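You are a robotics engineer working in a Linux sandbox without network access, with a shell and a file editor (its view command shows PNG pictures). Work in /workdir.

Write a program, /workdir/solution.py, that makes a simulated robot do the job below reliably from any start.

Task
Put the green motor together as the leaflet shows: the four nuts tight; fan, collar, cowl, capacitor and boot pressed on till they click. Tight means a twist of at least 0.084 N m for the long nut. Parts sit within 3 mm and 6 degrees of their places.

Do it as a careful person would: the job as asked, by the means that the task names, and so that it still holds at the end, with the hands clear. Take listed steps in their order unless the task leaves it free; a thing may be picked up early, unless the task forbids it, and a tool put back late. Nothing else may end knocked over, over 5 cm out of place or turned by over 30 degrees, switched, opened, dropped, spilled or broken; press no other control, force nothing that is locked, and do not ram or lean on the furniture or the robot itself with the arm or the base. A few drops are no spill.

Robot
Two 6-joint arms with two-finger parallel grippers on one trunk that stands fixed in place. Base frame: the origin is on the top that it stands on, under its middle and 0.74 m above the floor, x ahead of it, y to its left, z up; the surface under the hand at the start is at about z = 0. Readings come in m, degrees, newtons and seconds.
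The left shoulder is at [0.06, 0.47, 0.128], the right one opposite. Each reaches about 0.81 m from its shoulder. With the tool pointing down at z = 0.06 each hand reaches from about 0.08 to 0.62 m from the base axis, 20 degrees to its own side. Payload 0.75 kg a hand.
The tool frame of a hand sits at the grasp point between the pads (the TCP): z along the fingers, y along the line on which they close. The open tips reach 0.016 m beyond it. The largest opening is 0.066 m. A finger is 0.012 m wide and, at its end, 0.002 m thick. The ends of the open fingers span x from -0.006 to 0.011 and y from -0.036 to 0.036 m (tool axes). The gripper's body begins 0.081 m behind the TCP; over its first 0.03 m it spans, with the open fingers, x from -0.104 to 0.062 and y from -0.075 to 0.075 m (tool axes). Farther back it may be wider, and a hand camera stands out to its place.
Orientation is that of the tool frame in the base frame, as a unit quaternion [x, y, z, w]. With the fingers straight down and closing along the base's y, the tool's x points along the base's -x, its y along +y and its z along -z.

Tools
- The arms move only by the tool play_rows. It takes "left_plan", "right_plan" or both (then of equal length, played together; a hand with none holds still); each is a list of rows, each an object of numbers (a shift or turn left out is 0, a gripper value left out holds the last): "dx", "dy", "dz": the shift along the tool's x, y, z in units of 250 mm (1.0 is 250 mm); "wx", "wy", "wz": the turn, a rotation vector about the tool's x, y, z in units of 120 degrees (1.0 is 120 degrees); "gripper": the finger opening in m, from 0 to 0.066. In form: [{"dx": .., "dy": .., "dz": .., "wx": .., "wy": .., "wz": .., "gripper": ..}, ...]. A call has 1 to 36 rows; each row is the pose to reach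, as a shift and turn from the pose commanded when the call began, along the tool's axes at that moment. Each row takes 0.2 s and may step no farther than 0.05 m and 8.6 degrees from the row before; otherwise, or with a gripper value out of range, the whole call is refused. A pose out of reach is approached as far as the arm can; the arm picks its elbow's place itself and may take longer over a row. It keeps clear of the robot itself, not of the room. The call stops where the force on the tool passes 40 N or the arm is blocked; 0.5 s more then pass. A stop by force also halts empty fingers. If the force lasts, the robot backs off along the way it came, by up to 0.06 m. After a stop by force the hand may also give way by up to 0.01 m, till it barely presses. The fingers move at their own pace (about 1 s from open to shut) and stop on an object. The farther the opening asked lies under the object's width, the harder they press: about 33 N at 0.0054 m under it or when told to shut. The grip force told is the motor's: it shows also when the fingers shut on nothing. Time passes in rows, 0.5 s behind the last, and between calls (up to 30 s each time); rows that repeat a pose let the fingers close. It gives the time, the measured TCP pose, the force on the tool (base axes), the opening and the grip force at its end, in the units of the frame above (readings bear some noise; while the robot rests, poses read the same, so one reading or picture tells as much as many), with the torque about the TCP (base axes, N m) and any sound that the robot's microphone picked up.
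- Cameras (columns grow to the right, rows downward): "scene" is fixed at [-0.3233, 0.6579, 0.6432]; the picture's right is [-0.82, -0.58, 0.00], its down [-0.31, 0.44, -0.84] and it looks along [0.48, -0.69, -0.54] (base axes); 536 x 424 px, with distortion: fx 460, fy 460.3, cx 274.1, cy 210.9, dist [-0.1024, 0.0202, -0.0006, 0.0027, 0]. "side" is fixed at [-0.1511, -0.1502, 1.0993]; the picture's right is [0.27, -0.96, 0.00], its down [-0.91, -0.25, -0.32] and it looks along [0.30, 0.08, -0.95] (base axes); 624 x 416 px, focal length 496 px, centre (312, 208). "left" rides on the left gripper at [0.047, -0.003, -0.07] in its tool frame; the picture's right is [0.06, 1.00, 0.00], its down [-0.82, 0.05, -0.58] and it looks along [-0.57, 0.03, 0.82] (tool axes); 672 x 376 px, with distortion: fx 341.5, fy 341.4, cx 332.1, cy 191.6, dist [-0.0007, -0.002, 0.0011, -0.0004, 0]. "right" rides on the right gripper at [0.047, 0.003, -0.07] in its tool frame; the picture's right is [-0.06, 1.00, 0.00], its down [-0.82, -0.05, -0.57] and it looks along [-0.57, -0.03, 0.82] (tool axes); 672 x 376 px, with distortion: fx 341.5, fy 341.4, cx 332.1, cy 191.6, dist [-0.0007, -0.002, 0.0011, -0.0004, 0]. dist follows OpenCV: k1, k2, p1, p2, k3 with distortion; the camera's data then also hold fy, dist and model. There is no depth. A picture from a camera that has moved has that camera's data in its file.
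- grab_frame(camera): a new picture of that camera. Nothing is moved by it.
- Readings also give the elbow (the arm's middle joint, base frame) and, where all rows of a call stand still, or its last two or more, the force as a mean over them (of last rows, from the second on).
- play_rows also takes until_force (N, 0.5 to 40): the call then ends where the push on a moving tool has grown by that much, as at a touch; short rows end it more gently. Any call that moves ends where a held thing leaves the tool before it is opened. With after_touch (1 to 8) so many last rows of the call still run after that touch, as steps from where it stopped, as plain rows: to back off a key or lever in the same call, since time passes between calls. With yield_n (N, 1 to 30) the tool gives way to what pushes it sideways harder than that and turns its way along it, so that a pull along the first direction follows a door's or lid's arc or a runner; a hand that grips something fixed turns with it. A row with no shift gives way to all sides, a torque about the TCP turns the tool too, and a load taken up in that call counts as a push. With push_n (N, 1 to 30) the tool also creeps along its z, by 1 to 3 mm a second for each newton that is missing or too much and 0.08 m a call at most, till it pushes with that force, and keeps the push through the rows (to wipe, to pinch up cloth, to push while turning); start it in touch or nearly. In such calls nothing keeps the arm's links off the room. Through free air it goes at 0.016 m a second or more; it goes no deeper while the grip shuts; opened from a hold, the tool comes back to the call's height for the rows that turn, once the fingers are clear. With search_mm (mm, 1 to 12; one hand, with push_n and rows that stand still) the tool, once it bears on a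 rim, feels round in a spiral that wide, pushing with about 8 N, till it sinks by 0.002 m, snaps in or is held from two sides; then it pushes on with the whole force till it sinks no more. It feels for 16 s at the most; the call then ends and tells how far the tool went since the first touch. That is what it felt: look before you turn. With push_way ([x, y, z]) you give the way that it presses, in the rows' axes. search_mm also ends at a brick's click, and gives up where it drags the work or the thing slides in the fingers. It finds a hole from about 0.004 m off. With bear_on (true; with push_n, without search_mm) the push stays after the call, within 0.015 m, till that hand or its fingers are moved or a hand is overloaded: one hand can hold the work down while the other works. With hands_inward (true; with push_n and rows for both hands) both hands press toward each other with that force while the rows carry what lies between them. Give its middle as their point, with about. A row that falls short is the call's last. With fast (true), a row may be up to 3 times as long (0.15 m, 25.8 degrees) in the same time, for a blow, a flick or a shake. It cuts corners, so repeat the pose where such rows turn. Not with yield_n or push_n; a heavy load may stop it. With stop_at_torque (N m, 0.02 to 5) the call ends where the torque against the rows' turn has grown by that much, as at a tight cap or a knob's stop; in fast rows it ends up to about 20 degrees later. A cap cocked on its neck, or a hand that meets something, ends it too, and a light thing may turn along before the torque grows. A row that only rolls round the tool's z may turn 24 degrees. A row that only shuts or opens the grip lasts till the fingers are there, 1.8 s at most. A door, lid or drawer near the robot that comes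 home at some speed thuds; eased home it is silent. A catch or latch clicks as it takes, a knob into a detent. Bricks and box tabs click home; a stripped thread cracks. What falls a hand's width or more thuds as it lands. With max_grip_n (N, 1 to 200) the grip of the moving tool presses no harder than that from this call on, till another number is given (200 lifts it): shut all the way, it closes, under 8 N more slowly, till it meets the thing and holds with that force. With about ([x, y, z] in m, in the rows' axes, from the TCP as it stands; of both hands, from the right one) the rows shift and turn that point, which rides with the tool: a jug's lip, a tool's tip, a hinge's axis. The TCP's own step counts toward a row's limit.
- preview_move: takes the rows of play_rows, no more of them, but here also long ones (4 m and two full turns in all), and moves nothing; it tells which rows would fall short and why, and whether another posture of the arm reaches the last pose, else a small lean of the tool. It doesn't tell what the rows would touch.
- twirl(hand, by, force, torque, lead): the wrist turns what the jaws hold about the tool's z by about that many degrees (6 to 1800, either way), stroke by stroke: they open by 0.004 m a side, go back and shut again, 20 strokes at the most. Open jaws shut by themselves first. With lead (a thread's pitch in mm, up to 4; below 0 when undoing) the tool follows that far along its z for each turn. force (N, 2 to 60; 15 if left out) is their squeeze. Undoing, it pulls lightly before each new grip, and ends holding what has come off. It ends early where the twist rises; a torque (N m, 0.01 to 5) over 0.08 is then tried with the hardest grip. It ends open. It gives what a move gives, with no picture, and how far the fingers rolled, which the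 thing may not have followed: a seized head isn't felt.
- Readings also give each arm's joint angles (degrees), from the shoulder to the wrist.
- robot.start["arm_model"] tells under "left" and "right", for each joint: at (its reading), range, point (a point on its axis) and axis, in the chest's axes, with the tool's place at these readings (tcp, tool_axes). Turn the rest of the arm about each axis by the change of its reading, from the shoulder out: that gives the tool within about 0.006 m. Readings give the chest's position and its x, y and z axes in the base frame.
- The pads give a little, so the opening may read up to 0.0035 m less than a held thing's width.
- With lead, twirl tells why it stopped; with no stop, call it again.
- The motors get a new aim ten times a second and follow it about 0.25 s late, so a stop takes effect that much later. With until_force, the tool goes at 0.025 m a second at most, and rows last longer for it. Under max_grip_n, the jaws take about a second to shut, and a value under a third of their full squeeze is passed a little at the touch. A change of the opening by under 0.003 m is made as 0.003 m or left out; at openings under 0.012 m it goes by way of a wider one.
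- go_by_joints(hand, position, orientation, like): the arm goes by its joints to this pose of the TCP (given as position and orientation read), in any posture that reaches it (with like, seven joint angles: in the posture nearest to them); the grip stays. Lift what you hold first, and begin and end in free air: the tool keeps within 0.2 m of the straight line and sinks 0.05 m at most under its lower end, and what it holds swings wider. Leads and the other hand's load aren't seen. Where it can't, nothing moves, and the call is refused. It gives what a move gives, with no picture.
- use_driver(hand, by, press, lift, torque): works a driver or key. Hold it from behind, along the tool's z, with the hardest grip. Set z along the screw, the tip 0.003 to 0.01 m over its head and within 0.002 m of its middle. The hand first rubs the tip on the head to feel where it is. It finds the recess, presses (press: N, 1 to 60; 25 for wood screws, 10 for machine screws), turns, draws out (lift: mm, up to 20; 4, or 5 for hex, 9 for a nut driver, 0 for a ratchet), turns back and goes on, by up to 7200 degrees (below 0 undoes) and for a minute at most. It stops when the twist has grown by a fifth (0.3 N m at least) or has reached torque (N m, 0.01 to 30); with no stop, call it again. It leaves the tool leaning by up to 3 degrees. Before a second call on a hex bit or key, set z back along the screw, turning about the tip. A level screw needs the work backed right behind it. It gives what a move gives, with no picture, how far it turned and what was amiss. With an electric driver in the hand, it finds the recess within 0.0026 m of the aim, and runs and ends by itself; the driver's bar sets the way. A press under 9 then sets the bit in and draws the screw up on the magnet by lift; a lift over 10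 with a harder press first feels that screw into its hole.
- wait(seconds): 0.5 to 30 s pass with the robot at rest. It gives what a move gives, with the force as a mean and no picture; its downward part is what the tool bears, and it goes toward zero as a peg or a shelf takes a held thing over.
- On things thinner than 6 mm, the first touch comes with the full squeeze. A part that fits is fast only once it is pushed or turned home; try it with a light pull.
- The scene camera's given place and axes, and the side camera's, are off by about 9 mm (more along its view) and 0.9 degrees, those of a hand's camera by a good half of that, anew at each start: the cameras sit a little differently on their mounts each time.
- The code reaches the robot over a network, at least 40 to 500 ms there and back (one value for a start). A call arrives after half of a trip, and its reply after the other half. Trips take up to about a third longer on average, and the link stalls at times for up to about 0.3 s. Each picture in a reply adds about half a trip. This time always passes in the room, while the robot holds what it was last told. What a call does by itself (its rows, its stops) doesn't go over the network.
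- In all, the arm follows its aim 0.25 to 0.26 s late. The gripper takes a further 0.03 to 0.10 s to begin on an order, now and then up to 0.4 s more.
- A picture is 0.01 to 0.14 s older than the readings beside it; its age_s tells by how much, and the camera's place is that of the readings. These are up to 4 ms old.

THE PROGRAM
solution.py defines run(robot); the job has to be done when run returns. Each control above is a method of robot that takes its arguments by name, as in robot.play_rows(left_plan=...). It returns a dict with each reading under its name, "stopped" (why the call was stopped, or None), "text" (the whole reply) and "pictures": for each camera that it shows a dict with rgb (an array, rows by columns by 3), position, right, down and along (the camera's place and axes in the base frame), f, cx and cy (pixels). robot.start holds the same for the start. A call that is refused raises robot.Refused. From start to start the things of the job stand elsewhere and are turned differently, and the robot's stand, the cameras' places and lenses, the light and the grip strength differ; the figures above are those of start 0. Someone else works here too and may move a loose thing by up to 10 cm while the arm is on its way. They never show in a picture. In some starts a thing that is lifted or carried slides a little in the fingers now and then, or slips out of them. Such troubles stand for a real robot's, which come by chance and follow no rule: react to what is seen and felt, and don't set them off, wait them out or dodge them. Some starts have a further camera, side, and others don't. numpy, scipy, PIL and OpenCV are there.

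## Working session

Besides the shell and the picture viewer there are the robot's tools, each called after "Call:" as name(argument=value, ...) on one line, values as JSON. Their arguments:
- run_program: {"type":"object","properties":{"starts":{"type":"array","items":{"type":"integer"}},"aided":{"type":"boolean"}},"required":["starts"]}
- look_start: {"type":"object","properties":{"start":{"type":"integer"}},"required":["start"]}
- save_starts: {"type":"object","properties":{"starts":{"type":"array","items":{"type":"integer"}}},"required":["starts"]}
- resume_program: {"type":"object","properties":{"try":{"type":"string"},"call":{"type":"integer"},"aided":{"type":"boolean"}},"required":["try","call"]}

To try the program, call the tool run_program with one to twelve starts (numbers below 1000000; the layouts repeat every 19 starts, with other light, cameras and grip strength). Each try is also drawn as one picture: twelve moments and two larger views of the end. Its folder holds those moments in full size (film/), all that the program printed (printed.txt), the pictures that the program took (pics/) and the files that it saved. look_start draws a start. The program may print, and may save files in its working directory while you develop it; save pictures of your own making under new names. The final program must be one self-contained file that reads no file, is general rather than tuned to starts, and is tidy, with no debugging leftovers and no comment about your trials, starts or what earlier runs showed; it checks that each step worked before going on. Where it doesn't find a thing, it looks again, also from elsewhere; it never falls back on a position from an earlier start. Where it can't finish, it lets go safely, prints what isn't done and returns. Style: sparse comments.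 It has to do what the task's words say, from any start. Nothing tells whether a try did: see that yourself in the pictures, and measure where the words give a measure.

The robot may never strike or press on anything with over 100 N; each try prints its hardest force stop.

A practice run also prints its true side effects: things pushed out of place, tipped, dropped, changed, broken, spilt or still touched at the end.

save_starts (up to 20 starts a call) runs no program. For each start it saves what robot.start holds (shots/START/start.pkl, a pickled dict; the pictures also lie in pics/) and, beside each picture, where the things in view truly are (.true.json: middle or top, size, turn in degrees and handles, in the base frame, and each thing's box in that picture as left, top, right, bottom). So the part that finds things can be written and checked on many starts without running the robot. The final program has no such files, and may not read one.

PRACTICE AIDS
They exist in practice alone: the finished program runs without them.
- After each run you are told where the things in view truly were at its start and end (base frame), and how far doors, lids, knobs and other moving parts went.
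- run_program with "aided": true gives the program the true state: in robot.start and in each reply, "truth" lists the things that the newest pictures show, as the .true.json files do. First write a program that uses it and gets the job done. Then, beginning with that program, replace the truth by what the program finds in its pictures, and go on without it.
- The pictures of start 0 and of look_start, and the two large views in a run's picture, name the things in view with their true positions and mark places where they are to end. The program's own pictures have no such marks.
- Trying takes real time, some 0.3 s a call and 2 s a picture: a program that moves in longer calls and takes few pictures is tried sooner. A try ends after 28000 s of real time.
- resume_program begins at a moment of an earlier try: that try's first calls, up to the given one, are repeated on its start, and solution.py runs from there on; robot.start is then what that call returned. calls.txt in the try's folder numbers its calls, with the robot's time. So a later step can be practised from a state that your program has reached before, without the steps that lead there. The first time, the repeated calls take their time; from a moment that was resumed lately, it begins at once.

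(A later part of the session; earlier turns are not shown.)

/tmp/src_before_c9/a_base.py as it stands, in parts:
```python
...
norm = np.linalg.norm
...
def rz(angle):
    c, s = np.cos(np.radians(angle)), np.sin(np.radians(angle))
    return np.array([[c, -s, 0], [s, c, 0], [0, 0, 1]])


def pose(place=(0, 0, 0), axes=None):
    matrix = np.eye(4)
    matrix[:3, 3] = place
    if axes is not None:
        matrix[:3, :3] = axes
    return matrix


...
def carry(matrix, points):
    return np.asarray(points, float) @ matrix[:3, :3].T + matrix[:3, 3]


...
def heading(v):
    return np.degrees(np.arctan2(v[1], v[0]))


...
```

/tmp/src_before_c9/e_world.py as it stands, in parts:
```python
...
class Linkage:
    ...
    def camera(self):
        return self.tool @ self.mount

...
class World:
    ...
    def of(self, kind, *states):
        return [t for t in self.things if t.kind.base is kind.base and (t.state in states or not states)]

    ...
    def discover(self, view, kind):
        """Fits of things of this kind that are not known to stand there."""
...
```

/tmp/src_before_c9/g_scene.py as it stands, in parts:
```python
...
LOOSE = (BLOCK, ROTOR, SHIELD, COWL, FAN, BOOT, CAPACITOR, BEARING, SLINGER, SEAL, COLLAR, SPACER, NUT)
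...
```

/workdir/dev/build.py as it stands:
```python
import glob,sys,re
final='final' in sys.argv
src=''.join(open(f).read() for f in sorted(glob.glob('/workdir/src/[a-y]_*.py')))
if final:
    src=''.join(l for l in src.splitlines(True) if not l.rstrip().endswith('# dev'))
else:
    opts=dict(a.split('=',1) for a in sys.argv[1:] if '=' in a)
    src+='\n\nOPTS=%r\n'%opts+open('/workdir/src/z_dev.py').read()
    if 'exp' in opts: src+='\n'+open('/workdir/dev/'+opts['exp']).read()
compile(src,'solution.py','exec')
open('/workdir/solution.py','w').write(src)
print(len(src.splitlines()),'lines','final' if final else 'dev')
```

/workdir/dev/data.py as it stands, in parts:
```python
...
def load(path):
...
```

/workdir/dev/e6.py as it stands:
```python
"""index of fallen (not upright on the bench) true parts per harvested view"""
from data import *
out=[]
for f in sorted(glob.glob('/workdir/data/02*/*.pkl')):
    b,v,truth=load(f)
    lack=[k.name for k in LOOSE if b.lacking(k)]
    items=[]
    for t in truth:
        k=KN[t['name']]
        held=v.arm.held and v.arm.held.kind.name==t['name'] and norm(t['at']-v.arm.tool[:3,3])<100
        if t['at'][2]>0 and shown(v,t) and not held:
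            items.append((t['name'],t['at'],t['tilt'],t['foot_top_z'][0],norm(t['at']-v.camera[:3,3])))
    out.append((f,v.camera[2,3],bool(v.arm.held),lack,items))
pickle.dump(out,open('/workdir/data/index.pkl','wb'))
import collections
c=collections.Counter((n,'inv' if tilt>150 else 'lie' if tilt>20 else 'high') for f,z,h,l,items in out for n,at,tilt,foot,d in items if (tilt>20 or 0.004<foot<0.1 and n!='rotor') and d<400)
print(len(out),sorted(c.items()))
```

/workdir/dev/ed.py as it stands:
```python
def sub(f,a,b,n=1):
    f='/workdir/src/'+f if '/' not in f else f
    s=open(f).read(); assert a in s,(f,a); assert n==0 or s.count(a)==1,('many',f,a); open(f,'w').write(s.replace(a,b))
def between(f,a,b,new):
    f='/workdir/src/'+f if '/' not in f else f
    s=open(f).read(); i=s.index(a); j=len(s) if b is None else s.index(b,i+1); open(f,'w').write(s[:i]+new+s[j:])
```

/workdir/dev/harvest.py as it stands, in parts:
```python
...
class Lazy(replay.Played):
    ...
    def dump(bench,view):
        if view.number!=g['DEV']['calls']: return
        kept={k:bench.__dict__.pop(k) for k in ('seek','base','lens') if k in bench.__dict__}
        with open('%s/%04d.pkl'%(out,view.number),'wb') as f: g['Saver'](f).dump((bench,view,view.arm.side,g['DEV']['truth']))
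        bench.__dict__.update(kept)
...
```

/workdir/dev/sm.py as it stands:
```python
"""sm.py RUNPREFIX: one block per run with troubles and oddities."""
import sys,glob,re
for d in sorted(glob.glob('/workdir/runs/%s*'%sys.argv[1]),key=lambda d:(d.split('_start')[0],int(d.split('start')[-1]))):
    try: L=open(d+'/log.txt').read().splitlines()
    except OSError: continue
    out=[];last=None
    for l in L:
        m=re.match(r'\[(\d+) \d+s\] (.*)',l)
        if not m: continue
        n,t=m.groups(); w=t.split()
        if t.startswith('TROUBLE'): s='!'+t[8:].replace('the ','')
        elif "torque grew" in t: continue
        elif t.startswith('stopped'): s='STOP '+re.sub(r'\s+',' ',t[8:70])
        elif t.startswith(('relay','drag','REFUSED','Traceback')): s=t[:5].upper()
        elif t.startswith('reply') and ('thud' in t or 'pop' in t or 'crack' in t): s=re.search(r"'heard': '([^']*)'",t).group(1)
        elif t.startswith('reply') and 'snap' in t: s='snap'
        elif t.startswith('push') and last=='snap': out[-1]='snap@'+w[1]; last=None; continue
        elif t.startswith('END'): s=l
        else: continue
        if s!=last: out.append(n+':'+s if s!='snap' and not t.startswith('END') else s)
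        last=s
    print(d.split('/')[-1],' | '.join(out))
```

```bash
cd /workdir; sed -i "s|f='/workdir/src/'+f if '/' not in f else f|f='/workdir/src/'+f.replace('.py','')+'.py' if '/' not in f else f|" dev/ed.py; python /tmp/ed1.py && python dev/build.py; export OMP_NUM_THREADS=1 OPENBLAS_NUM_THREADS=1; cd dev; timeout 550 python fake.py 0 3 2>&1 | tail -5; cat replay.py
```

```text
2440 lines dev
The motor is put together.
0 calls 710 sim 585 cpu 22 roto:L10/0.4 slin:L20/3.7 bear:L20/5.3 end:L0/2.8 nut:L0/3.9 nut:L0/4.9 RELAY nut:L0/3.7 RELAY nut:R0/3.7 dust:R30/5.3 spac:R10/3.0 fan:R20/2.8 coll:R20/6.4 cowl:R0/0.5 capa:R10/1.0 boot:R0/3.6
The motor is put together.
3 calls 453 sim 575 cpu 17 roto:L10/0.9 slin:L30/4.4 bear:L30/6.9 end:L10/2.4 nut:L0/3.7 nut:L0/4.8 nut:L0/4.8 RELAY nut:R0/4.1 dust:R0/2.9 spac:R10/3.1 fan:R20/3.1 coll:R0/3.8 cowl:R10/0.6 capa:R20/2.1 boot:R10/5.2
"""replay.py RUN [opts]: runs the current sources on a recorded run's replies (commands are ignored)."""
import sys,glob,pickle,os
def stream(run):
    for name in sorted(glob.glob(f'/workdir/runs/{run}/rec*.pkl')):
        f=open(name,'rb')
        try:
            while True: yield pickle.load(f)
        except (EOFError,pickle.UnpicklingError): pass
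def records(run): return list(stream(run))
class Played:
    class Refused(Exception): pass
    def __init__(s,run):
        r=records(run); s.start=r[0]; s.left=r[1:]
    def __getattr__(s,name):
        def call(**kw):
            if not s.left: raise KeyboardInterrupt
            n,k,d=s.left.pop(0)
            if n!=name: print('diverged: asked',name,'recorded',n); raise KeyboardInterrupt
            if isinstance(d,tuple): raise s.Refused(*d)
            return d
        return call
def program(opts={},out='/tmp/rp'):
    src=''.join(open(f).read() for f in sorted(glob.glob('/workdir/src/[a-y]_*.py')))+'\n\nOPTS=%r\n'%opts+open('/workdir/src/z_dev.py').read()
    if 'exp' in opts: src+='\n'+open('/workdir/dev/'+opts['exp']).read()
    os.makedirs(out,exist_ok=True); open(out+'/prog.py','w').write(src); g={'__name__':'solution'}
    exec(compile(src,out+'/prog.py','exec'),g); g['DEV']['dir']=out
    return g
if __name__=='__main__':
    opts=dict(a.split('=',1) for a in sys.argv[2:]); g=program(opts,opts.get('out','/tmp/rp')); g['run'](Played(sys.argv[1]))
```

```bash
cd /workdir/dev; export OMP_NUM_THREADS=1 OPENBLAS_NUM_THREADS=1; for r in 021_start13 021_start15; do (timeout 280 python replay.py $r out=/tmp/rp_$r stop=rotor > /dev/null 2>&1; grep -E "first look|cup|leaflet|found|seek|dismiss|thing|END|Error|beaten" /tmp/rp_$r/log.txt | cut -c1-130 | head -48) > /tmp/o_$r.txt & done; wait; cat /tmp/o_021_start13.txt; tail -25 /tmp/o_021_start15.txt
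```

```text
[6 9s] first look right 1 0.84
[17 29s] first look left 1 0.84
[26 46s] cup [-201.15 -156.51 -171.99  110.67]
[26 46s] leaflet 304.0 29.0 10.0 83.92
[26 46s] found stand [177.82 158.75] 0.78 0.98
[26 46s] found end shield  [194.48 325.79   0.  ] 4.99 0.82 1.0
[26 46s] found slinger  [ 95.26 150.96   0.  ] 0.02 0.86 1.0
[26 46s] found nut  [ 22.16 170.56   0.  ] 64.04 0.9 0.97
[26 46s] found nut  [101.33 275.26   0.  ] -3.45 0.86 0.99
[26 46s] view 8 right cup 0.80/1.0/0.0
[26 46s] found bearing  [-22.32 146.16   0.  ] 0.05 0.8 0.55
[26 46s] found nut  [ 24.21 252.14   0.  ] 20.19 0.89 0.92
[26 46s] found capacitor  [ 182.25 -145.67    0.  ] 0.0 0.89 1.0
[26 46s] view 12 right rotor 0.86/0.4/1.0 | block 0.92/0.6/0.9 | cup 0.75/0.9/0.0 | linger 0.85/1.0/1.0 | nut 0.91/1.0/1.0
[26 46s] view 14 right rotor 0.73/0.9/1.0 | block 0.79/0.3/0.7 | shield 0.69/0.6/0.5 | cup 0.87/1.0/0.0
[26 46s] found fan  [  78.41 -155.34    0.  ] 0.04 0.89 1.0
[26 46s] found boot  [   9.12 -254.89    0.  ] -0.11 0.92 0.99
[26 46s] found dust seal  [ 106.98 -261.65    0.  ] -0.05 0.88 0.96
[26 46s] view 19 left acitor 0.93/0.7/1.0 | cup 0.75/0.4/0.0
[26 46s] view 21 left fan 0.90/1.0/1.0 | acitor 0.87/0.7/1.0 | cup 0.89/0.5/0.0 | boot 0.96/0.6/1.0
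[26 46s] found collar  [ -43.8  -292.46    0.  ] 0.02 0.74 0.83
[26 46s] found spacer  [ -50.23 -133.94    0.  ] 0.01 0.92 0.99
[26 46s] view 23 left fan 0.86/0.7/0.9 | acitor 0.84/0.5/1.0 | cup 0.88/0.5/0.0 s10 | boot 0.97/1.0/1.0
[26 46s] found cowl  [ 225.61 -378.16    0.  ] 0.09 0.87 1.0
[26 46s] seek ['nut'] right [   1.03 -343.02  215.  ] 310.21
    self.seek(LOOSE, views)
  File "/tmp/rp_021_start13/prog.py", line 1674, in seek
KeyError: 'right'
[28 72s] END cpu 26 real 27
[26 49s] found stand [221.98 105.75] 0.84 0.94
[26 49s] found end shield  [202.32 266.25   0.  ] 35.7 0.85 1.0
[26 49s] found slinger  [95.56 55.32  0.  ] 0.03 0.78 1.0
[26 49s] found nut  [ 42.88 190.34   0.  ] 44.9 0.92 0.99
[26 49s] found nut  [109.77 297.15   0.  ] 53.97 0.89 0.95
[26 49s] view 8 right cup 0.85/1.0/0.0
[26 49s] found bearing  [-23.27  93.29   0.  ] 0.06 0.83 0.89
[26 49s] found nut  [ 18.66 108.01   0.  ] 37.46 0.9 0.97
[26 49s] found capacitor  [ 275.14 -220.03    0.  ] 0.01 0.96 1.0
[26 49s] view 12 right rotor 0.89/0.4/1.0 | block 0.93/0.4/1.0 s21 | cup 0.75/0.4/0.0
[26 49s] view 14 right rotor 0.79/0.9/1.0 | block 0.92/0.4/0.9 | shield 0.82/0.8/1.0 | cup 0.80/0.7/0.0 | linger 0.82/1.0/1.0
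[26 49s] found cowl  [ 329.91 -332.53    0.  ] 0.04 0.84 1.0
[26 49s] found fan  [ 195.03 -285.6     0.  ] 0.03 0.87 1.0
[26 49s] found boot  [ 213.06 -395.14    0.  ] -0.01 0.97 1.0
[26 49s] found collar  [  95.1  -335.21    0.  ] 0.01 0.83 0.93
[26 49s] view 19 left acitor 0.96/1.0/1.0 | cup 0.83/0.4/0.0
[26 49s] view 21 left cowl 0.82/1.0/1.0 | acitor 0.96/1.0/1.0 | cup 0.89/0.5/0.0
[26 49s] found dust seal  [  49.  -166.6    0. ] 0.0 0.86 0.92
[26 49s] found spacer  [ -15.37 -273.05    0.  ] 0.02 0.8 0.99
[26 49s] view 23 left fan 0.86/0.9/1.0 | cup 0.79/0.5/0.0 | boot 0.93/0.7/1.0
[26 49s] seek ['nut'] left [ 35.79 332.23 215.  ] 309.66
    self.seek(LOOSE, views)
  File "/tmp/rp_021_start15/prog.py", line 1674, in seek
KeyError: 'left'
[28 75s] END cpu 29 real 30
```

```bash
cd /workdir/dev; export OMP_NUM_THREADS=1 OPENBLAS_NUM_THREADS=1; cat > e7.py <<'E'
"""discovery hits of every stance, true and false"""
from data import *
part=int(sys.argv[1]); out=[]
files=sorted(glob.glob('/workdir/data/021*/*.pkl'))[part::4]
for n,f in enumerate(files):
    b,v,truth=load(f); W=b.world
    for t in W.things: t.__dict__.setdefault('glimpse',None)
    h=b.housing; h.pose=h.pose@pose(axes=rz(-90*round(heading(h.pose[:,0])/90)))
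    for base in LOOSE[2:]:
        mine=[t for t in W.of(base) if not t.missed]
        for t in mine: t.missed=True
        for kind in [base]+[base.lying]*bool(base.lying):
            for fit in W.discover(v,kind):
                P=v.camera@fit.place; c=carry(P,kind.middle); d=v.camera[:3,3]-c
                near=min(((norm(t['at']-c),t['name'],t['tilt']) for t in truth),default=(999,'',0))
                out.append(dict(f=f,kind=base.name,lying=kind is not base,place=fit.place,at=c,score=fit.score,paint=fit.paint,share=fit.share,count=fit.count,px=kind.size*v.focal[0]/norm(d),elev=d[2]/norm(d),near=near))
        for t in mine: t.missed=False
    if n%20==0 or n==len(files)-1: pickle.dump(out,open('/workdir/data/hits%d.pkl'%part,'wb')); print(n,len(files),len(out),flush=True)
E
(nohup python e7.py 0 > /tmp/e7a.txt 2>&1 &); (nohup sh -c "python e6.py; python e7.py 2" > /tmp/e7b.txt 2>&1 &); sleep 45; cat /tmp/e7a.txt /tmp/e7b.txt; cd ..; python dev/build.py
```

```text
1695 [(('bearing', 'inv'), 10), (('boot', 'high'), 3), (('capacitor', 'inv'), 18), (('capacitor', 'lie'), 85), (('collar', 'inv'), 22), (('collar', 'lie'), 9), (('cowl', 'inv'), 1), (('dust seal', 'inv'), 52), (('dust seal', 'lie'), 3), (('end shield', 'inv'), 3), (('fan', 'inv'), 6), (('nut', 'high'), 14), (('nut', 'inv'), 23), (('nut', 'lie'), 34), (('rotor', 'lie'), 8), (('slinger', 'inv'), 45), (('slinger', 'lie'), 8), (('spacer', 'inv'), 23), (('spacer', 'lie'), 8)]
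2440 lines dev
```

Call:
run_program(starts=[26,27,28,29,30,31,32,33,34,35,36,37], aided=true)

```text
start 26: the program ran to its end; ended at 1845 s after 1586 calls; force stops 0; side effects: none; picture: runs/022_start26/film.png
truly, at the start (base frame, m): cleaned rotor middle [0.23, 0.105, 0.091], turned -90.0 degrees; white grease slinger middle [0.233, 0.032, 0.004], turned -103.0 degrees; sealed motor bearing middle [0.046, 0.085, 0.004], turned -62.0 degrees; green end shield middle [0.268, 0.221, 0.012], turned -63.0 degrees; black dust seal middle [0.064, -0.232, 0.004], turned -96.0 degrees; brass spacer middle [0.138, -0.289, 0.004], turned -67.0 degrees; long nut middle [0.173, 0.112, 0.007], turned -92.0 degrees; long nut middle [0.088, 0.134, 0.007], turned -94.0 degrees; long nut middle [0.1, 0.036, 0.007], turned -62.0 degrees; long nut middle [0.046, 0.248, 0.007], turned -104.0 degrees; yellow cooling fan middle [0.041, -0.149, 0.011], turned -114.0 degrees; red fan collar middle [0.032, -0.319, 0.005], turned -80.0 degrees; black fan cowl middle [0.257, -0.348, 0.034], turned -68.0 degrees; white motor capacitor middle [0.195, -0.187, 0.028], turned -125.0 degrees; blue capacitor boot middle [0.222, -0.248, 0.008], turned -91.0 degrees; motor leaflet middle [0.476, 0.021, 0.133], turned -82.0 degrees
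truly, at the end (base frame, m): cleaned rotor middle [0.19, -0.07, 0.097], turned -91.0 degrees; white grease slinger middle [0.19, -0.07, 0.11], turned -103.0 degrees; sealed motor bearing middle [0.19, -0.07, 0.118], turned -42.0 degrees; green end shield middle [0.19, -0.071, 0.118], turned -90.0 degrees; black dust seal middle [0.19, -0.07, 0.134], turned -147.0 degrees; brass spacer middle [0.19, -0.07, 0.142], turned -68.0 degrees; long nut middle [0.15, -0.11, 0.122], turned -131.0 degrees; long nut middle [0.15, -0.03, 0.122], turned -60.0 degrees; long nut middle [0.23, -0.03, 0.122], turned 159.0 degrees; long nut middle [0.23, -0.11, 0.122], turned -92.0 degrees; yellow cooling fan middle [0.19, -0.07, 0.158], turned -139.0 degrees; red fan collar middle [0.19, -0.07, 0.173], turned -114.0 degrees; black fan cowl middle [0.19, -0.071, 0.149], turned -32.0 degrees; white motor capacitor middle [0.19, -0.144, 0.082], turned -119.0 degrees; blue capacitor boot middle [0.19, -0.144, 0.107], turned -73.0 degrees; scrap tray middle [0.22, 0.6, 0.013], turned -90.0 degrees
The motor is put together.

start 27: the program ran to its end; ended at 1575 s after 973 calls; force stops 1, the hardest at 42 N; side effects: none; picture: runs/022_start27/film.png
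truly, at the start (base frame, m): cleaned rotor middle [0.18, 0.155, 0.091], turned -90.0 degrees; white grease slinger middle [0.095, 0.067, 0.004], turned -102.0 degrees; sealed motor bearing middle [-0.068, 0.114, 0.004], turned -71.0 degrees; green end shield middle [0.194, 0.283, 0.012], turned -94.0 degrees; black dust seal middle [0.004, -0.174, 0.004], turned -121.0 degrees; brass spacer middle [-0.046, -0.119, 0.004], turned -111.0 degrees; long nut middle [0.059, 0.208, 0.007], turned -76.0 degrees; long nut middle [0.062, 0.291, 0.007], turned -94.0 degrees; long nut middle [-0.03, 0.235, 0.007], turned -84.0 degrees; long nut middle [0.09, 0.34, 0.007], turned -114.0 degrees; yellow cooling fan middle [0.104, -0.193, 0.011], turned -76.0 degrees; red fan collar middle [0.019, -0.284, 0.005], turned -93.0 degrees; black fan cowl middle [0.291, -0.351, 0.034], turned -118.0 degrees; white motor capacitor middle [0.247, -0.109, 0.028], turned -73.0 degrees; blue capacitor boot middle [0.107, -0.324, 0.008], turned -128.0 degrees; stripped grey stator middle [0.51, 0.44, 0.024], turned -70.0 degrees
truly, at the end (base frame, m): cleaned rotor middle [0.14, -0.02, 0.097], turned -99.0 degrees; white grease slinger middle [0.14, -0.02, 0.11], turned -92.0 degrees; sealed motor bearing middle [0.14, -0.02, 0.118], turned -50.0 degrees; green end shield middle [0.14, -0.02, 0.118], turned -90.0 degrees; black dust seal middle [0.14, -0.02, 0.134], turned -142.0 degrees; brass spacer middle [0.14, -0.02, 0.142], turned 166.0 degrees; long nut middle [0.18, 0.02, 0.122], turned 10.0 degrees; long nut middle [0.1, 0.02, 0.122], turned -53.0 degrees; long nut middle [0.1, -0.06, 0.122], turned -20.0 degrees; long nut middle [0.18, -0.06, 0.122], turned -150.0 degrees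; yellow cooling fan middle [0.14, -0.02, 0.158], turned -81.0 degrees; red fan collar middle [0.14, -0.02, 0.173], turned -110.0 degrees; black fan cowl middle [0.14, -0.02, 0.149], turned -64.0 degrees; white motor capacitor middle [0.14, -0.094, 0.082], turned -68.0 degrees; blue capacitor boot middle [0.14, -0.094, 0.107], turned -108.0 degrees; winding wire coil middle [0.5, -0.4, 0.009], turned -70.0 degrees
The motor is put together.

start 28: the program ran to its end; ended at 1220 s after 806 calls; force stops 0; side effects: none; picture: runs/022_start28/film.png
truly, at the start (base frame, m): cleaned rotor middle [0.18, 0.155, 0.091], turned -90.0 degrees; white grease slinger middle [0.2, 0.068, 0.004], turned -100.0 degrees; sealed motor bearing middle [0.135, 0.103, 0.004], turned -84.0 degrees; green end shield middle [0.159, 0.262, 0.012], turned -124.0 degrees; black dust seal middle [-0.024, -0.075, 0.004], turned -67.0 degrees; brass spacer middle [0.046, -0.121, 0.004], turned -127.0 degrees; long nut middle [0.074, 0.098, 0.007], turned -64.0 degrees; long nut middle [-0.028, 0.164, 0.007], turned -60.0 degrees; long nut middle [-0.005, 0.13, 0.007], turned -103.0 degrees; long nut middle [0.067, 0.308, 0.007], turned -77.0 degrees; yellow cooling fan middle [0.133, -0.156, 0.011], turned -64.0 degrees; red fan collar middle [0.054, -0.206, 0.005], turned -57.0 degrees; black fan cowl middle [0.214, -0.313, 0.034], turned -67.0 degrees; white motor capacitor middle [0.243, -0.172, 0.028], turned -83.0 degrees; blue capacitor boot middle [0.001, -0.26, 0.008], turned -81.0 degrees; winding wire coil middle [0.5, -0.4, 0.009], turned -70.0 degrees
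truly, at the end (base frame, m): cleaned rotor middle [0.14, -0.02, 0.097], turned -98.0 degrees; white grease slinger middle [0.14, -0.02, 0.11], turned -109.0 degrees; sealed motor bearing middle [0.14, -0.02, 0.118], turned -36.0 degrees; green end shield middle [0.14, -0.02, 0.118], turned -180.0 degrees; black dust seal middle [0.14, -0.02, 0.134], turned -64.0 degrees; brass spacer middle [0.14, -0.02, 0.142], turned -150.0 degrees; long nut middle [0.1, -0.06, 0.122], turned 100.0 degrees; long nut middle [0.1, 0.02, 0.122], turned -1.0 degrees; long nut middle [0.18, -0.06, 0.122], turned -130.0 degrees; long nut middle [0.18, 0.02, 0.122], turned 18.0 degrees; yellow cooling fan middle [0.14, -0.02, 0.158], turned -63.0 degrees; red fan collar middle [0.14, -0.02, 0.173], turned -70.0 degrees; black fan cowl middle [0.14, -0.02, 0.149], turned -25.0 degrees; white motor capacitor middle [0.14, -0.094, 0.082], turned -56.0 degrees; blue capacitor boot middle [0.14, -0.094, 0.107], turned -84.0 degrees; motor leaflet middle [0.407, 0.092, 0.133], turned -95.0 degrees
The motor is put together.

start 29: the program ran to its end; ended at 1404 s after 1131 calls; force stops 0; side effects: none; picture: runs/022_start29/film.png
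truly, at the start (base frame, m): cleaned rotor middle [0.23, 0.105, 0.091], turned -90.0 degrees; white grease slinger middle [0.171, 0.098, 0.004], turned -102.0 degrees; sealed motor bearing middle [0.109, -0.009, 0.004], turned -121.0 degrees; green end shield middle [0.219, 0.274, 0.012], turned -79.0 degrees; black dust seal middle [0.046, -0.109, 0.004], turned -53.0 degrees; brass spacer middle [-0.004, -0.231, 0.004], turned -92.0 degrees; long nut middle [0.035, 0.114, 0.007], turned -119.0 degrees; long nut middle [0.001, 0.161, 0.007], turned -117.0 degrees; long nut middle [0.144, 0.147, 0.007], turned -123.0 degrees; long nut middle [0.001, 0.255, 0.007], turned -71.0 degrees; yellow cooling fan middle [0.217, -0.244, 0.011], turned -79.0 degrees; red fan collar middle [0.007, -0.322, 0.005], turned -70.0 degrees; black fan cowl middle [0.306, -0.397, 0.034], turned -80.0 degrees; white motor capacitor middle [0.125, -0.187, 0.028], turned -60.0 degrees; blue capacitor boot middle [0.172, -0.331, 0.008], turned -61.0 degrees; motor leaflet middle [0.498, -0.151, 0.133], turned -92.0 degrees
truly, at the end (base frame, m): cleaned rotor middle [0.19, -0.07, 0.097], turned -90.0 degrees; white grease slinger middle [0.19, -0.07, 0.11], turned -33.0 degrees; sealed motor bearing middle [0.19, -0.07, 0.118], turned -107.0 degrees; green end shield middle [0.19, -0.07, 0.118], turned -90.0 degrees; black dust seal middle [0.19, -0.07, 0.134], turned -41.0 degrees; long nut middle [0.15, -0.11, 0.122], turned -91.0 degrees; long nut middle [0.23, -0.11, 0.122], turned -32.0 degrees; long nut middle [0.23, -0.03, 0.122], turned -79.0 degrees; long nut middle [0.15, -0.03, 0.122], turned 7.0 degrees; yellow cooling fan middle [0.19, -0.07, 0.158], turned -60.0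 degrees; red fan collar middle [0.19, -0.07, 0.173], turned -98.0 degrees; black fan cowl middle [0.19, -0.07, 0.149], turned -31.0 degrees; white motor capacitor middle [0.125, -0.258, 0.028], turned -74.0 degrees; blue capacitor boot middle [0.172, -0.331, 0.008], turned -61.0 degrees; motor leaflet middle [0.498, -0.151, 0.133], turned -92.0 degrees; stripped grey stator middle [0.56, 0.39, 0.024], turned -70.0 degrees
Stopped: the capacitor was not found
Not done: capacitor, boot

start 30: the program ran to its end; ended at 1464 s after 813 calls; force stops 1, the hardest at 42 N; side effects: none; picture: runs/022_start30/film.png
truly, at the start (base frame, m): cleaned rotor middle [0.18, 0.155, 0.091], turned -90.0 degrees; white grease slinger middle [0.022, 0.137, 0.004], turned -82.0 degrees; sealed motor bearing middle [-0.059, 0.143, 0.004], turned -118.0 degrees; green end shield middle [0.293, 0.247, 0.012], turned -100.0 degrees; black dust seal middle [-0.071, -0.07, 0.004], turned -57.0 degrees; brass spacer middle [0.096, -0.234, 0.004], turned -94.0 degrees; long nut middle [0.184, 0.101, 0.007], turned -101.0 degrees; long nut middle [-0.034, 0.268, 0.007], turned -70.0 degrees; long nut middle [0.138, 0.232, 0.007], turned -70.0 degrees; long nut middle [0.119, 0.326, 0.007], turned -51.0 degrees; yellow cooling fan middle [0.018, -0.11, 0.011], turned -63.0 degrees; red fan collar middle [-0.074, -0.256, 0.005], turned -69.0 degrees; black fan cowl middle [0.204, -0.323, 0.034], turned -74.0 degrees; white motor capacitor middle [0.237, -0.133, 0.028], turned -98.0 degrees; blue capacitor boot middle [0.219, -0.205, 0.008], turned -120.0 degrees; winding wire coil middle [0.5, -0.4, 0.009], turned -70.0 degrees
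truly, at the end (base frame, m): cleaned rotor middle [0.14, -0.02, 0.097], turned -99.0 degrees; white grease slinger middle [0.14, -0.02, 0.11], turned -109.0 degrees; sealed motor bearing middle [0.14, -0.02, 0.118], turned -86.0 degrees; green end shield middle [0.14, -0.02, 0.118], turned -180.0 degrees; black dust seal middle [0.14, -0.02, 0.134], turned 160.0 degrees; brass spacer middle [0.14, -0.02, 0.142], turned -111.0 degrees; long nut middle [0.1, -0.06, 0.122], turned -21.0 degrees; long nut middle [0.1, 0.02, 0.122], turned -2.0 degrees; long nut middle [0.18, 0.02, 0.122], turned 10.0 degrees; long nut middle [0.18, -0.06, 0.122], turned -22.0 degrees; yellow cooling fan middle [0.14, -0.02, 0.158], turned -38.0 degrees; red fan collar middle [0.14, -0.02, 0.173], turned -111.0 degrees; black fan cowl middle [0.14, -0.02, 0.149], turned -46.0 degrees; white motor capacitor middle [0.14, -0.094, 0.082], turned -66.0 degrees; blue capacitor boot middle [0.14, -0.094, 0.107], turned -102.0 degrees; winding wire coil middle [0.5, -0.4, 0.009], turned -70.0 degrees
The motor is put together.

start 31: the program ran to its end; ended at 1528 s after 883 calls; force stops 0; side effects: none; picture: runs/022_start31/film.png
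truly, at the start (base frame, m): cleaned rotor middle [0.18, 0.155, 0.091], turned -90.0 degrees; white grease slinger middle [0.095, 0.072, 0.004], turned -105.0 degrees; sealed motor bearing middle [0.038, 0.093, 0.004], turned -99.0 degrees; green end shield middle [0.178, 0.283, 0.012], turned -103.0 degrees; black dust seal middle [-0.052, -0.091, 0.004], turned -81.0 degrees; brass spacer middle [-0.012, -0.108, 0.004], turned -76.0 degrees; long nut middle [0.08, 0.234, 0.007], turned -91.0 degrees; long nut middle [0.079, 0.313, 0.007], turned -69.0 degrees; long nut middle [-0.07, 0.167, 0.007], turned -57.0 degrees; long nut middle [0.023, 0.187, 0.007], turned -69.0 degrees; yellow cooling fan middle [0.194, -0.149, 0.011], turned -79.0 degrees; red fan collar middle [0.022, -0.342, 0.005], turned -122.0 degrees; black fan cowl middle [0.302, -0.263, 0.034], turned -92.0 degrees; white motor capacitor middle [0.1, -0.119, 0.028], turned -74.0 degrees; blue capacitor boot middle [0.124, -0.258, 0.008], turned -92.0 degrees; winding wire coil middle [0.5, -0.4, 0.009], turned -70.0 degrees
truly, at the end (base frame, m): cleaned rotor middle [0.14, -0.02, 0.097], turned -99.0 degrees; white grease slinger middle [0.14, -0.02, 0.11], turned -96.0 degrees; sealed motor bearing middle [0.14, -0.02, 0.118], turned -90.0 degrees; green end shield middle [0.14, -0.02, 0.118], turned -90.0 degrees; black dust seal middle [0.14, -0.02, 0.134], turned 114.0 degrees; brass spacer middle [0.14, -0.02, 0.142], turned -95.0 degrees; long nut middle [0.18, 0.02, 0.122], turned -39.0 degrees; long nut middle [0.1, 0.02, 0.122], turned 3.0 degrees; long nut middle [0.18, -0.06, 0.122], turned -23.0 degrees; long nut middle [0.1, -0.06, 0.122], turned -21.0 degrees; yellow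 cooling fan middle [0.14, -0.02, 0.158], turned 70.0 degrees; red fan collar middle [0.14, -0.02, 0.173], turned 164.0 degrees; black fan cowl middle [0.14, -0.02, 0.149], turned -44.0 degrees; white motor capacitor middle [0.14, -0.094, 0.082], turned -56.0 degrees; blue capacitor boot middle [0.14, -0.094, 0.107], turned -74.0 degrees; motor leaflet middle [0.413, 0.107, 0.133], turned -79.0 degrees
The motor is put together.

start 32: the program ran to its end; ended at 1571 s after 857 calls; force stops 0; side effects: none; picture: runs/022_start32/film.png
truly, at the start (base frame, m): cleaned rotor middle [0.18, 0.155, 0.091], turned -90.0 degrees; white grease slinger middle [0.098, 0.148, 0.004], turned -126.0 degrees; sealed motor bearing middle [-0.017, 0.143, 0.004], turned -55.0 degrees; green end shield middle [0.199, 0.322, 0.012], turned -85.0 degrees; black dust seal middle [0.106, -0.261, 0.004], turned -95.0 degrees; brass spacer middle [-0.048, -0.131, 0.004], turned -57.0 degrees; long nut middle [0.025, 0.169, 0.007], turned -113.0 degrees; long nut middle [0.19, 0.225, 0.007], turned -71.0 degrees; long nut middle [0.105, 0.272, 0.007], turned -68.0 degrees; long nut middle [0.029, 0.249, 0.007], turned -121.0 degrees; yellow cooling fan middle [0.079, -0.153, 0.011], turned -70.0 degrees; red fan collar middle [-0.045, -0.288, 0.005], turned -122.0 degrees; black fan cowl middle [0.223, -0.376, 0.034], turned -73.0 degrees; white motor capacitor middle [0.181, -0.147, 0.028], turned -105.0 degrees; blue capacitor boot middle [0.009, -0.253, 0.008], turned -99.0 degrees; winding wire coil middle [0.5, -0.4, 0.009], turned -70.0 degrees
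truly, at the end (base frame, m): cleaned rotor middle [0.14, -0.02, 0.097], turned -101.0 degrees; white grease slinger middle [0.14, -0.02, 0.11], turned 175.0 degrees; sealed motor bearing middle [0.14, -0.02, 0.118], turned 2.0 degrees; green end shield middle [0.14, -0.02, 0.118], turned 180.0 degrees; long nut middle [0.18, 0.02, 0.122], turned -49.0 degrees; long nut middle [0.18, -0.06, 0.122], turned 99.0 degrees; long nut middle [0.1, -0.06, 0.122], turned -21.0 degrees; long nut middle [0.1, 0.02, 0.122], turned -62.0 degrees; yellow cooling fan middle [0.14, -0.02, 0.158], turned -109.0 degrees; black fan cowl middle [0.14, -0.02, 0.149], turned -22.0 degrees; white motor capacitor middle [0.14, -0.094, 0.082], turned -89.0 degrees; blue capacitor boot middle [0.14, -0.094, 0.107], turned -91.0 degrees; winding wire coil middle [0.5, -0.4, 0.009], turned -70.0 degrees; stripped grey stator middle [0.51, 0.44, 0.024], turned -70.0 degrees; motor leaflet middle [0.399, 0.04, 0.133], turned -81.0 degrees; scrap tray middle [0.17, 0.65, 0.013], turned -90.0 degrees
The motor is put together.

start 33: the program ran to its end; ended at 1528 s after 930 calls; force stops 0; side effects: none; picture: runs/022_start33/film.png
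truly, at the start (base frame, m): cleaned rotor middle [0.18, 0.155, 0.091], turned -90.0 degrees; white grease slinger middle [0.047, 0.105, 0.004], turned -70.0 degrees; sealed motor bearing middle [-0.053, 0.078, 0.004], turned -80.0 degrees; green end shield middle [0.194, 0.26, 0.012], turned -89.0 degrees; black dust seal middle [-0.004, -0.108, 0.004], turned -87.0 degrees; brass spacer middle [-0.07, -0.236, 0.004], turned -73.0 degrees; long nut middle [0.12, 0.091, 0.007], turned -74.0 degrees; long nut middle [0.031, 0.176, 0.007], turned -122.0 degrees; long nut middle [-0.041, 0.141, 0.007], turned -87.0 degrees; long nut middle [0.011, 0.255, 0.007], turned -92.0 degrees; yellow cooling fan middle [0.12, -0.192, 0.011], turned -70.0 degrees; red fan collar middle [0.124, -0.327, 0.005], turned -107.0 degrees; black fan cowl middle [0.311, -0.332, 0.034], turned -80.0 degrees; white motor capacitor middle [0.203, -0.146, 0.028], turned -93.0 degrees; blue capacitor boot middle [0.179, -0.286, 0.008], turned -120.0 degrees; stripped grey stator middle [0.51, 0.44, 0.024], turned -70.0 degrees
truly, at the end (base frame, m): cleaned rotor middle [0.14, -0.02, 0.097], turned -99.0 degrees; white grease slinger middle [0.14, -0.02, 0.11], turned -42.0 degrees; sealed motor bearing middle [0.14, -0.02, 0.118], turned -89.0 degrees; green end shield middle [0.14, -0.02, 0.118], turned -90.0 degrees; black dust seal middle [0.14, -0.02, 0.134], turned -115.0 degrees; brass spacer middle [0.14, -0.02, 0.142], turned -114.0 degrees; long nut middle [0.1, 0.02, 0.122], turned -55.0 degrees; long nut middle [0.18, -0.06, 0.122], turned 99.0 degrees; long nut middle [0.1, -0.06, 0.122], turned 40.0 degrees; long nut middle [0.18, 0.02, 0.122], turned 11.0 degrees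; yellow cooling fan middle [0.14, -0.02, 0.158], turned -69.0 degrees; red fan collar middle [0.14, -0.02, 0.173], turned -92.0 degrees; black fan cowl middle [0.14, -0.02, 0.149], turned -25.0 degrees; white motor capacitor middle [0.14, -0.094, 0.082], turned -70.0 degrees; blue capacitor boot middle [0.14, -0.094, 0.107], turned -93.0 degrees; motor leaflet middle [0.418, 0.097, 0.133], turned -81.0 degrees
The motor is put together.

start 34: the program ran to its end; ended at 1889 s after 1574 calls; force stops 0; side effects: none; picture: runs/022_start34/film.png
truly, at the start (base frame, m): cleaned rotor middle [0.23, 0.105, 0.091], turned -90.0 degrees; white grease slinger middle [0.105, 0.054, 0.004], turned -102.0 degrees; sealed motor bearing middle [-0.013, 0.092, 0.004], turned -88.0 degrees; green end shield middle [0.21, 0.266, 0.012], turned -54.0 degrees; black dust seal middle [0.06, -0.167, 0.004], turned -79.0 degrees; brass spacer middle [-0.002, -0.273, 0.004], turned -58.0 degrees; long nut middle [0.003, 0.168, 0.007], turned -91.0 degrees; long nut middle [0.028, 0.108, 0.007], turned -94.0 degrees; long nut middle [0.052, 0.188, 0.007], turned -77.0 degrees; long nut middle [0.118, 0.293, 0.007], turned -67.0 degrees; yellow cooling fan middle [0.208, -0.283, 0.011], turned -100.0 degrees; red fan collar middle [0.109, -0.334, 0.005], turned -113.0 degrees; black fan cowl middle [0.343, -0.329, 0.034], turned -65.0 degrees; white motor capacitor middle [0.287, -0.218, 0.028], turned -58.0 degrees; blue capacitor boot middle [0.227, -0.394, 0.008], turned -92.0 degrees; stripped grey stator middle [0.56, 0.39, 0.024], turned -70.0 degrees
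truly, at the end (base frame, m): cleaned rotor middle [0.19, -0.07, 0.097], turned -90.0 degrees; white grease slinger middle [0.19, -0.07, 0.11], turned -63.0 degrees; sealed motor bearing middle [0.19, -0.07, 0.118], turned -148.0 degrees; green end shield middle [0.19, -0.071, 0.118], turned -90.0 degrees; black dust seal middle [0.19, -0.07, 0.134], turned -124.0 degrees; long nut middle [0.15, -0.03, 0.122], turned 3.0 degrees; long nut middle [0.15, -0.11, 0.122], turned -80.0 degrees; long nut middle [0.23, -0.11, 0.122], turned -38.0 degrees; yellow cooling fan middle [0.19, -0.07, 0.158], turned -81.0 degrees; red fan collar middle [0.19, -0.07, 0.173], turned -104.0 degrees; black fan cowl middle [0.147, -0.775, 0.034], turned 43.0 degrees; white motor capacitor middle [0.287, -0.218, 0.028], turned -58.0 degrees; blue capacitor boot middle [0.227, -0.394, 0.008], turned -92.0 degrees; scrap tray middle [0.22, 0.6, 0.013], turned -90.0 degrees; motor leaflet middle [0.461, 0.064, 0.133], turned -103.0 degrees; stripped grey stator middle [0.56, 0.39, 0.024], turned -70.0 degrees
Stopped: the cowl was not found
Not done: cowl, capacitor, boot

start 35: the program ran to its end; ended at 1262 s after 991 calls; force stops 0; side effects: none; picture: runs/022_start35/film.png
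truly, at the start (base frame, m): cleaned rotor middle [0.18, 0.155, 0.091], turned -90.0 degrees; white grease slinger middle [0.124, 0.13, 0.004], turned -101.0 degrees; sealed motor bearing middle [-0.056, 0.087, 0.004], turned -105.0 degrees; green end shield middle [0.249, 0.272, 0.012], turned -102.0 degrees; black dust seal middle [-0.04, -0.155, 0.004], turned -83.0 degrees; brass spacer middle [0.002, -0.22, 0.004], turned -91.0 degrees; long nut middle [0.012, 0.142, 0.007], turned -80.0 degrees; long nut middle [-0.042, 0.266, 0.007], turned -98.0 degrees; long nut middle [0.049, 0.309, 0.007], turned -121.0 degrees; yellow cooling fan middle [0.084, -0.159, 0.011], turned -104.0 degrees; red fan collar middle [-0.049, -0.21, 0.005], turned -100.0 degrees; black fan cowl middle [0.194, -0.325, 0.034], turned -100.0 degrees; white motor capacitor middle [0.236, -0.085, 0.028], turned -86.0 degrees; blue capacitor boot middle [0.098, -0.246, 0.008], turned -105.0 degrees; stripped grey stator middle [0.51, 0.44, 0.024], turned -70.0 degrees; scrap tray middle [0.17, 0.65, 0.013], turned -90.0 degrees
truly, at the end (base frame, m): cleaned rotor middle [0.14, -0.02, 0.097], turned -100.0 degrees; white grease slinger middle [0.14, -0.02, 0.11], turned 8.0 degrees; sealed motor bearing middle [0.14, -0.02, 0.118], turned -75.0 degrees; green end shield middle [0.14, -0.02, 0.118], turned 180.0 degrees; black dust seal middle [0.14, -0.02, 0.134], turned -134.0 degrees; long nut middle [0.18, 0.02, 0.122], turned -52.0 degrees; long nut middle [0.1, 0.02, 0.122], turned 3.0 degrees; long nut middle [0.1, -0.06, 0.122], turned -22.0 degrees; long nut middle [0.18, -0.06, 0.122], turned -141.0 degrees; yellow cooling fan middle [0.14, -0.02, 0.158], turned -148.0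 degrees; black fan cowl middle [0.14, -0.02, 0.149], turned -72.0 degrees; white motor capacitor middle [0.14, -0.094, 0.082], turned -89.0 degrees; blue capacitor boot middle [0.14, -0.094, 0.107], turned -98.0 degrees; motor leaflet middle [0.391, -0.066, 0.133], turned -97.0 degrees; winding wire coil middle [0.5, -0.4, 0.009], turned -70.0 degrees; stripped grey stator middle [0.51, 0.44, 0.024], turned -70.0 degrees
The motor is put together.

start 36: the program ran to its end; ended at 1357 s after 784 calls; force stops 0; side effects: none; picture: runs/022_start36/film.png
truly, at the start (base frame, m): cleaned rotor middle [0.18, 0.155, 0.091], turned -90.0 degrees; white grease slinger middle [0.114, 0.089, 0.004], turned -102.0 degrees; sealed motor bearing middle [-0.067, 0.136, 0.004], turned -97.0 degrees; green end shield middle [0.141, 0.293, 0.012], turned -87.0 degrees; black dust seal middle [-0.017, -0.218, 0.004], turned -101.0 degrees; brass spacer middle [0.068, -0.267, 0.004], turned -107.0 degrees; long nut middle [0.106, 0.185, 0.007], turned -75.0 degrees; long nut middle [0.073, 0.183, 0.007], turned -75.0 degrees; long nut middle [0.003, 0.122, 0.007], turned -70.0 degrees; long nut middle [-0.007, 0.251, 0.007], turned -107.0 degrees; yellow cooling fan middle [0.216, -0.19, 0.011], turned -94.0 degrees; red fan collar middle [-0.057, -0.224, 0.005], turned -117.0 degrees; black fan cowl middle [0.304, -0.329, 0.034], turned -52.0 degrees; white motor capacitor middle [0.168, -0.263, 0.028], turned -78.0 degrees; blue capacitor boot middle [0.059, -0.175, 0.008], turned -103.0 degrees; stripped grey stator middle [0.51, 0.44, 0.024], turned -70.0 degrees
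truly, at the end (base frame, m): cleaned rotor middle [0.14, -0.02, 0.097], turned -100.0 degrees; white grease slinger middle [0.14, -0.02, 0.11], turned -83.0 degrees; sealed motor bearing middle [0.14, -0.02, 0.118], turned -67.0 degrees; green end shield middle [0.14, -0.02, 0.118], turned -90.0 degrees; black dust seal middle [0.14, -0.02, 0.134], turned -179.0 degrees; long nut middle [0.1, 0.02, 0.122], turned 67.0 degrees; long nut middle [0.18, -0.06, 0.122], turned -72.0 degrees; long nut middle [0.1, -0.06, 0.122], turned -80.0 degrees; long nut middle [0.18, 0.02, 0.122], turned -48.0 degrees; yellow cooling fan middle [0.14, -0.02, 0.158], turned -90.0 degrees; red fan collar middle [0.14, -0.02, 0.173], turned -147.0 degrees; black fan cowl middle [0.14, -0.02, 0.149], turned -6.0 degrees; white motor capacitor middle [0.14, -0.094, 0.082], turned -46.0 degrees; blue capacitor boot middle [0.14, -0.094, 0.107], turned -106.0 degrees; winding wire coil middle [0.5, -0.4, 0.009], turned -70.0 degrees; stripped grey stator middle [0.51, 0.44, 0.024], turned -70.0 degrees
The motor is put together.

start 37: the program ran to its end; ended at 1340 s after 820 calls; force stops 0; side effects: none; picture: runs/022_start37/film.png
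truly, at the start (base frame, m): cleaned rotor middle [0.18, 0.155, 0.091], turned -90.0 degrees; white grease slinger middle [-0.06, 0.075, 0.004], turned -106.0 degrees; sealed motor bearing middle [0.005, 0.144, 0.004], turned -61.0 degrees; green end shield middle [0.162, 0.283, 0.012], turned -56.0 degrees; black dust seal middle [-0.043, -0.141, 0.004], turned -90.0 degrees; brass spacer middle [-0.03, -0.209, 0.004], turned -89.0 degrees; long nut middle [0.048, 0.251, 0.007], turned -90.0 degrees; long nut middle [-0.046, 0.241, 0.007], turned -76.0 degrees; long nut middle [-0.052, 0.204, 0.007], turned -105.0 degrees; long nut middle [-0.008, 0.284, 0.007], turned -90.0 degrees; yellow cooling fan middle [0.073, -0.217, 0.011], turned -97.0 degrees; red fan collar middle [-0.029, -0.279, 0.005], turned -121.0 degrees; black fan cowl middle [0.309, -0.289, 0.034], turned -62.0 degrees; white motor capacitor middle [0.189, -0.161, 0.028], turned -68.0 degrees; blue capacitor boot middle [0.069, -0.32, 0.008], turned -103.0 degrees; stripped grey stator middle [0.51, 0.44, 0.024], turned -70.0 degrees
truly, at the end (base frame, m): cleaned rotor middle [0.14, -0.02, 0.097], turned -132.0 degrees; white grease slinger middle [0.14, -0.02, 0.11], turned 132.0 degrees; sealed motor bearing middle [0.14, -0.02, 0.118], turned -3.0 degrees; green end shield middle [0.14, -0.02, 0.118], turned -90.0 degrees; black dust seal middle [0.14, -0.02, 0.134], turned -153.0 degrees; long nut middle [0.1, 0.02, 0.122], turned 2.0 degrees; long nut middle [0.1, -0.06, 0.122], turned -22.0 degrees; long nut middle [0.18, 0.02, 0.122], turned -44.0 degrees; long nut middle [0.18, -0.06, 0.122], turned -31.0 degrees; yellow cooling fan middle [0.14, -0.02, 0.158], turned -108.0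 degrees; red fan collar middle [0.14, -0.02, 0.173], turned -153.0 degrees; black fan cowl middle [0.14, -0.02, 0.149], turned -19.0 degrees; white motor capacitor middle [0.14, -0.094, 0.082], turned -42.0 degrees; blue capacitor boot middle [0.14, -0.094, 0.107], turned 115.0 degrees; winding wire coil middle [0.5, -0.4, 0.009], turned -70.0 degrees; stripped grey stator middle [0.51, 0.44, 0.024], turned -70.0 degrees
The motor is put together.
```

```bash
cd /workdir; python dev/sm.py 022 | sed 's/snap@[0-9]* | //g' | cut -c1-700; cat /tmp/e7a.txt /tmp/e7b.txt | tail -3; cat dev/lg.sh
```

```text
022_start26 198:RELAY | [1586 1844s] END cpu 173 real 5063
022_start27 450:RELAY | 702:STOP right stopped in row 4 (right hand): the force on the tool pas | [973 1575s] END cpu 126 real 4338
022_start28 639:!cowl was not where it had been  | [806 1220s] END cpu 137 real 3669
022_start29 191:DRAG  | 433:RELAY | 832:STOP right stopped in row 4 (right hand): the held thing left the t | 832:!spacer has slipped out of fingers  | 1065:STOP right stopped in row 6 (right hand): the held thing left the t | 1065:!cowl has slipped out of fingers  | 1130:!fingers missed capacitor  | 1130:!capacitor was not found  | [1131 1404s] END cpu 180 real 4038
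022_start30 229:!no free way for right hand  | 518:STOP right stopped in row 20 (right hand): the force on the tool pa | 519:!right hand was stopped on its way  | [813 1464s] END cpu 159 real 4149
022_start31 705:STOP right stopped in row 5 (right hand): the held thing left the t | 705:!cowl has slipped out of fingers  | 723:STOP right stopped in row 4 (right hand): the held thing left the t | 723:!cowl has slipped out of fingers  | [883 1528s] END cpu 160 real 4286
022_start32 241:!nut was not where it had been  | 389:RELAY | [857 1571s] END cpu 209 real 4488
022_start33 356:RELAY | 451:!nut was not where it had been  | 469:thud | 469:STOP left stopped in row 16 (left hand): the held thing left the to | 469:!nut has slipped out of fingers  | [930 1528s] END cpu 175 real 4282
022_start34 329:!no free way for right hand  | 537:RELAY | 1503:thud | 1503:STOP right stopped in row 11 (right hand): the held thing left the  | 1503:!cowl has slipped out of fingers  | 1539:!cowl was not found  | [1574 1889s] END cpu 203 real 4909
022_start35 550:RELAY | [991 1262s] END cpu 144 real 3744
022_start36 509:!spacer was not where it had been  | [784 1357s] END cpu 137 real 3795
022_start37 28:!rotor was not where it had been  | 520:STOP right stopped in row 3 (right hand): the held thing left the t | 520:!dust seal has slipped out of fingers  | [820 1340s] END cpu 149 real 3938
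80 403 252
100 403 319
120 403 387
#!/bin/bash
# lg.sh RUN FROM TO [exclude regex]
awk -v a=$2 -v b=$3 '{ if (match($0,/^\[[0-9]+/)) n=substr($0,2,RLENGTH-1)+0; if (n>=a && n<=b) print }' /workdir/runs/$1/log.txt | grep -vE "${4:-route|thing |arm }" | sed -E 's/^\[([0-9]+) [0-9]+s\]/\1/; s/ +/ /g; s/\[ /[/g; s/ \]/]/g; s/np.float64//g' | cut -c1-${5:-190}
```

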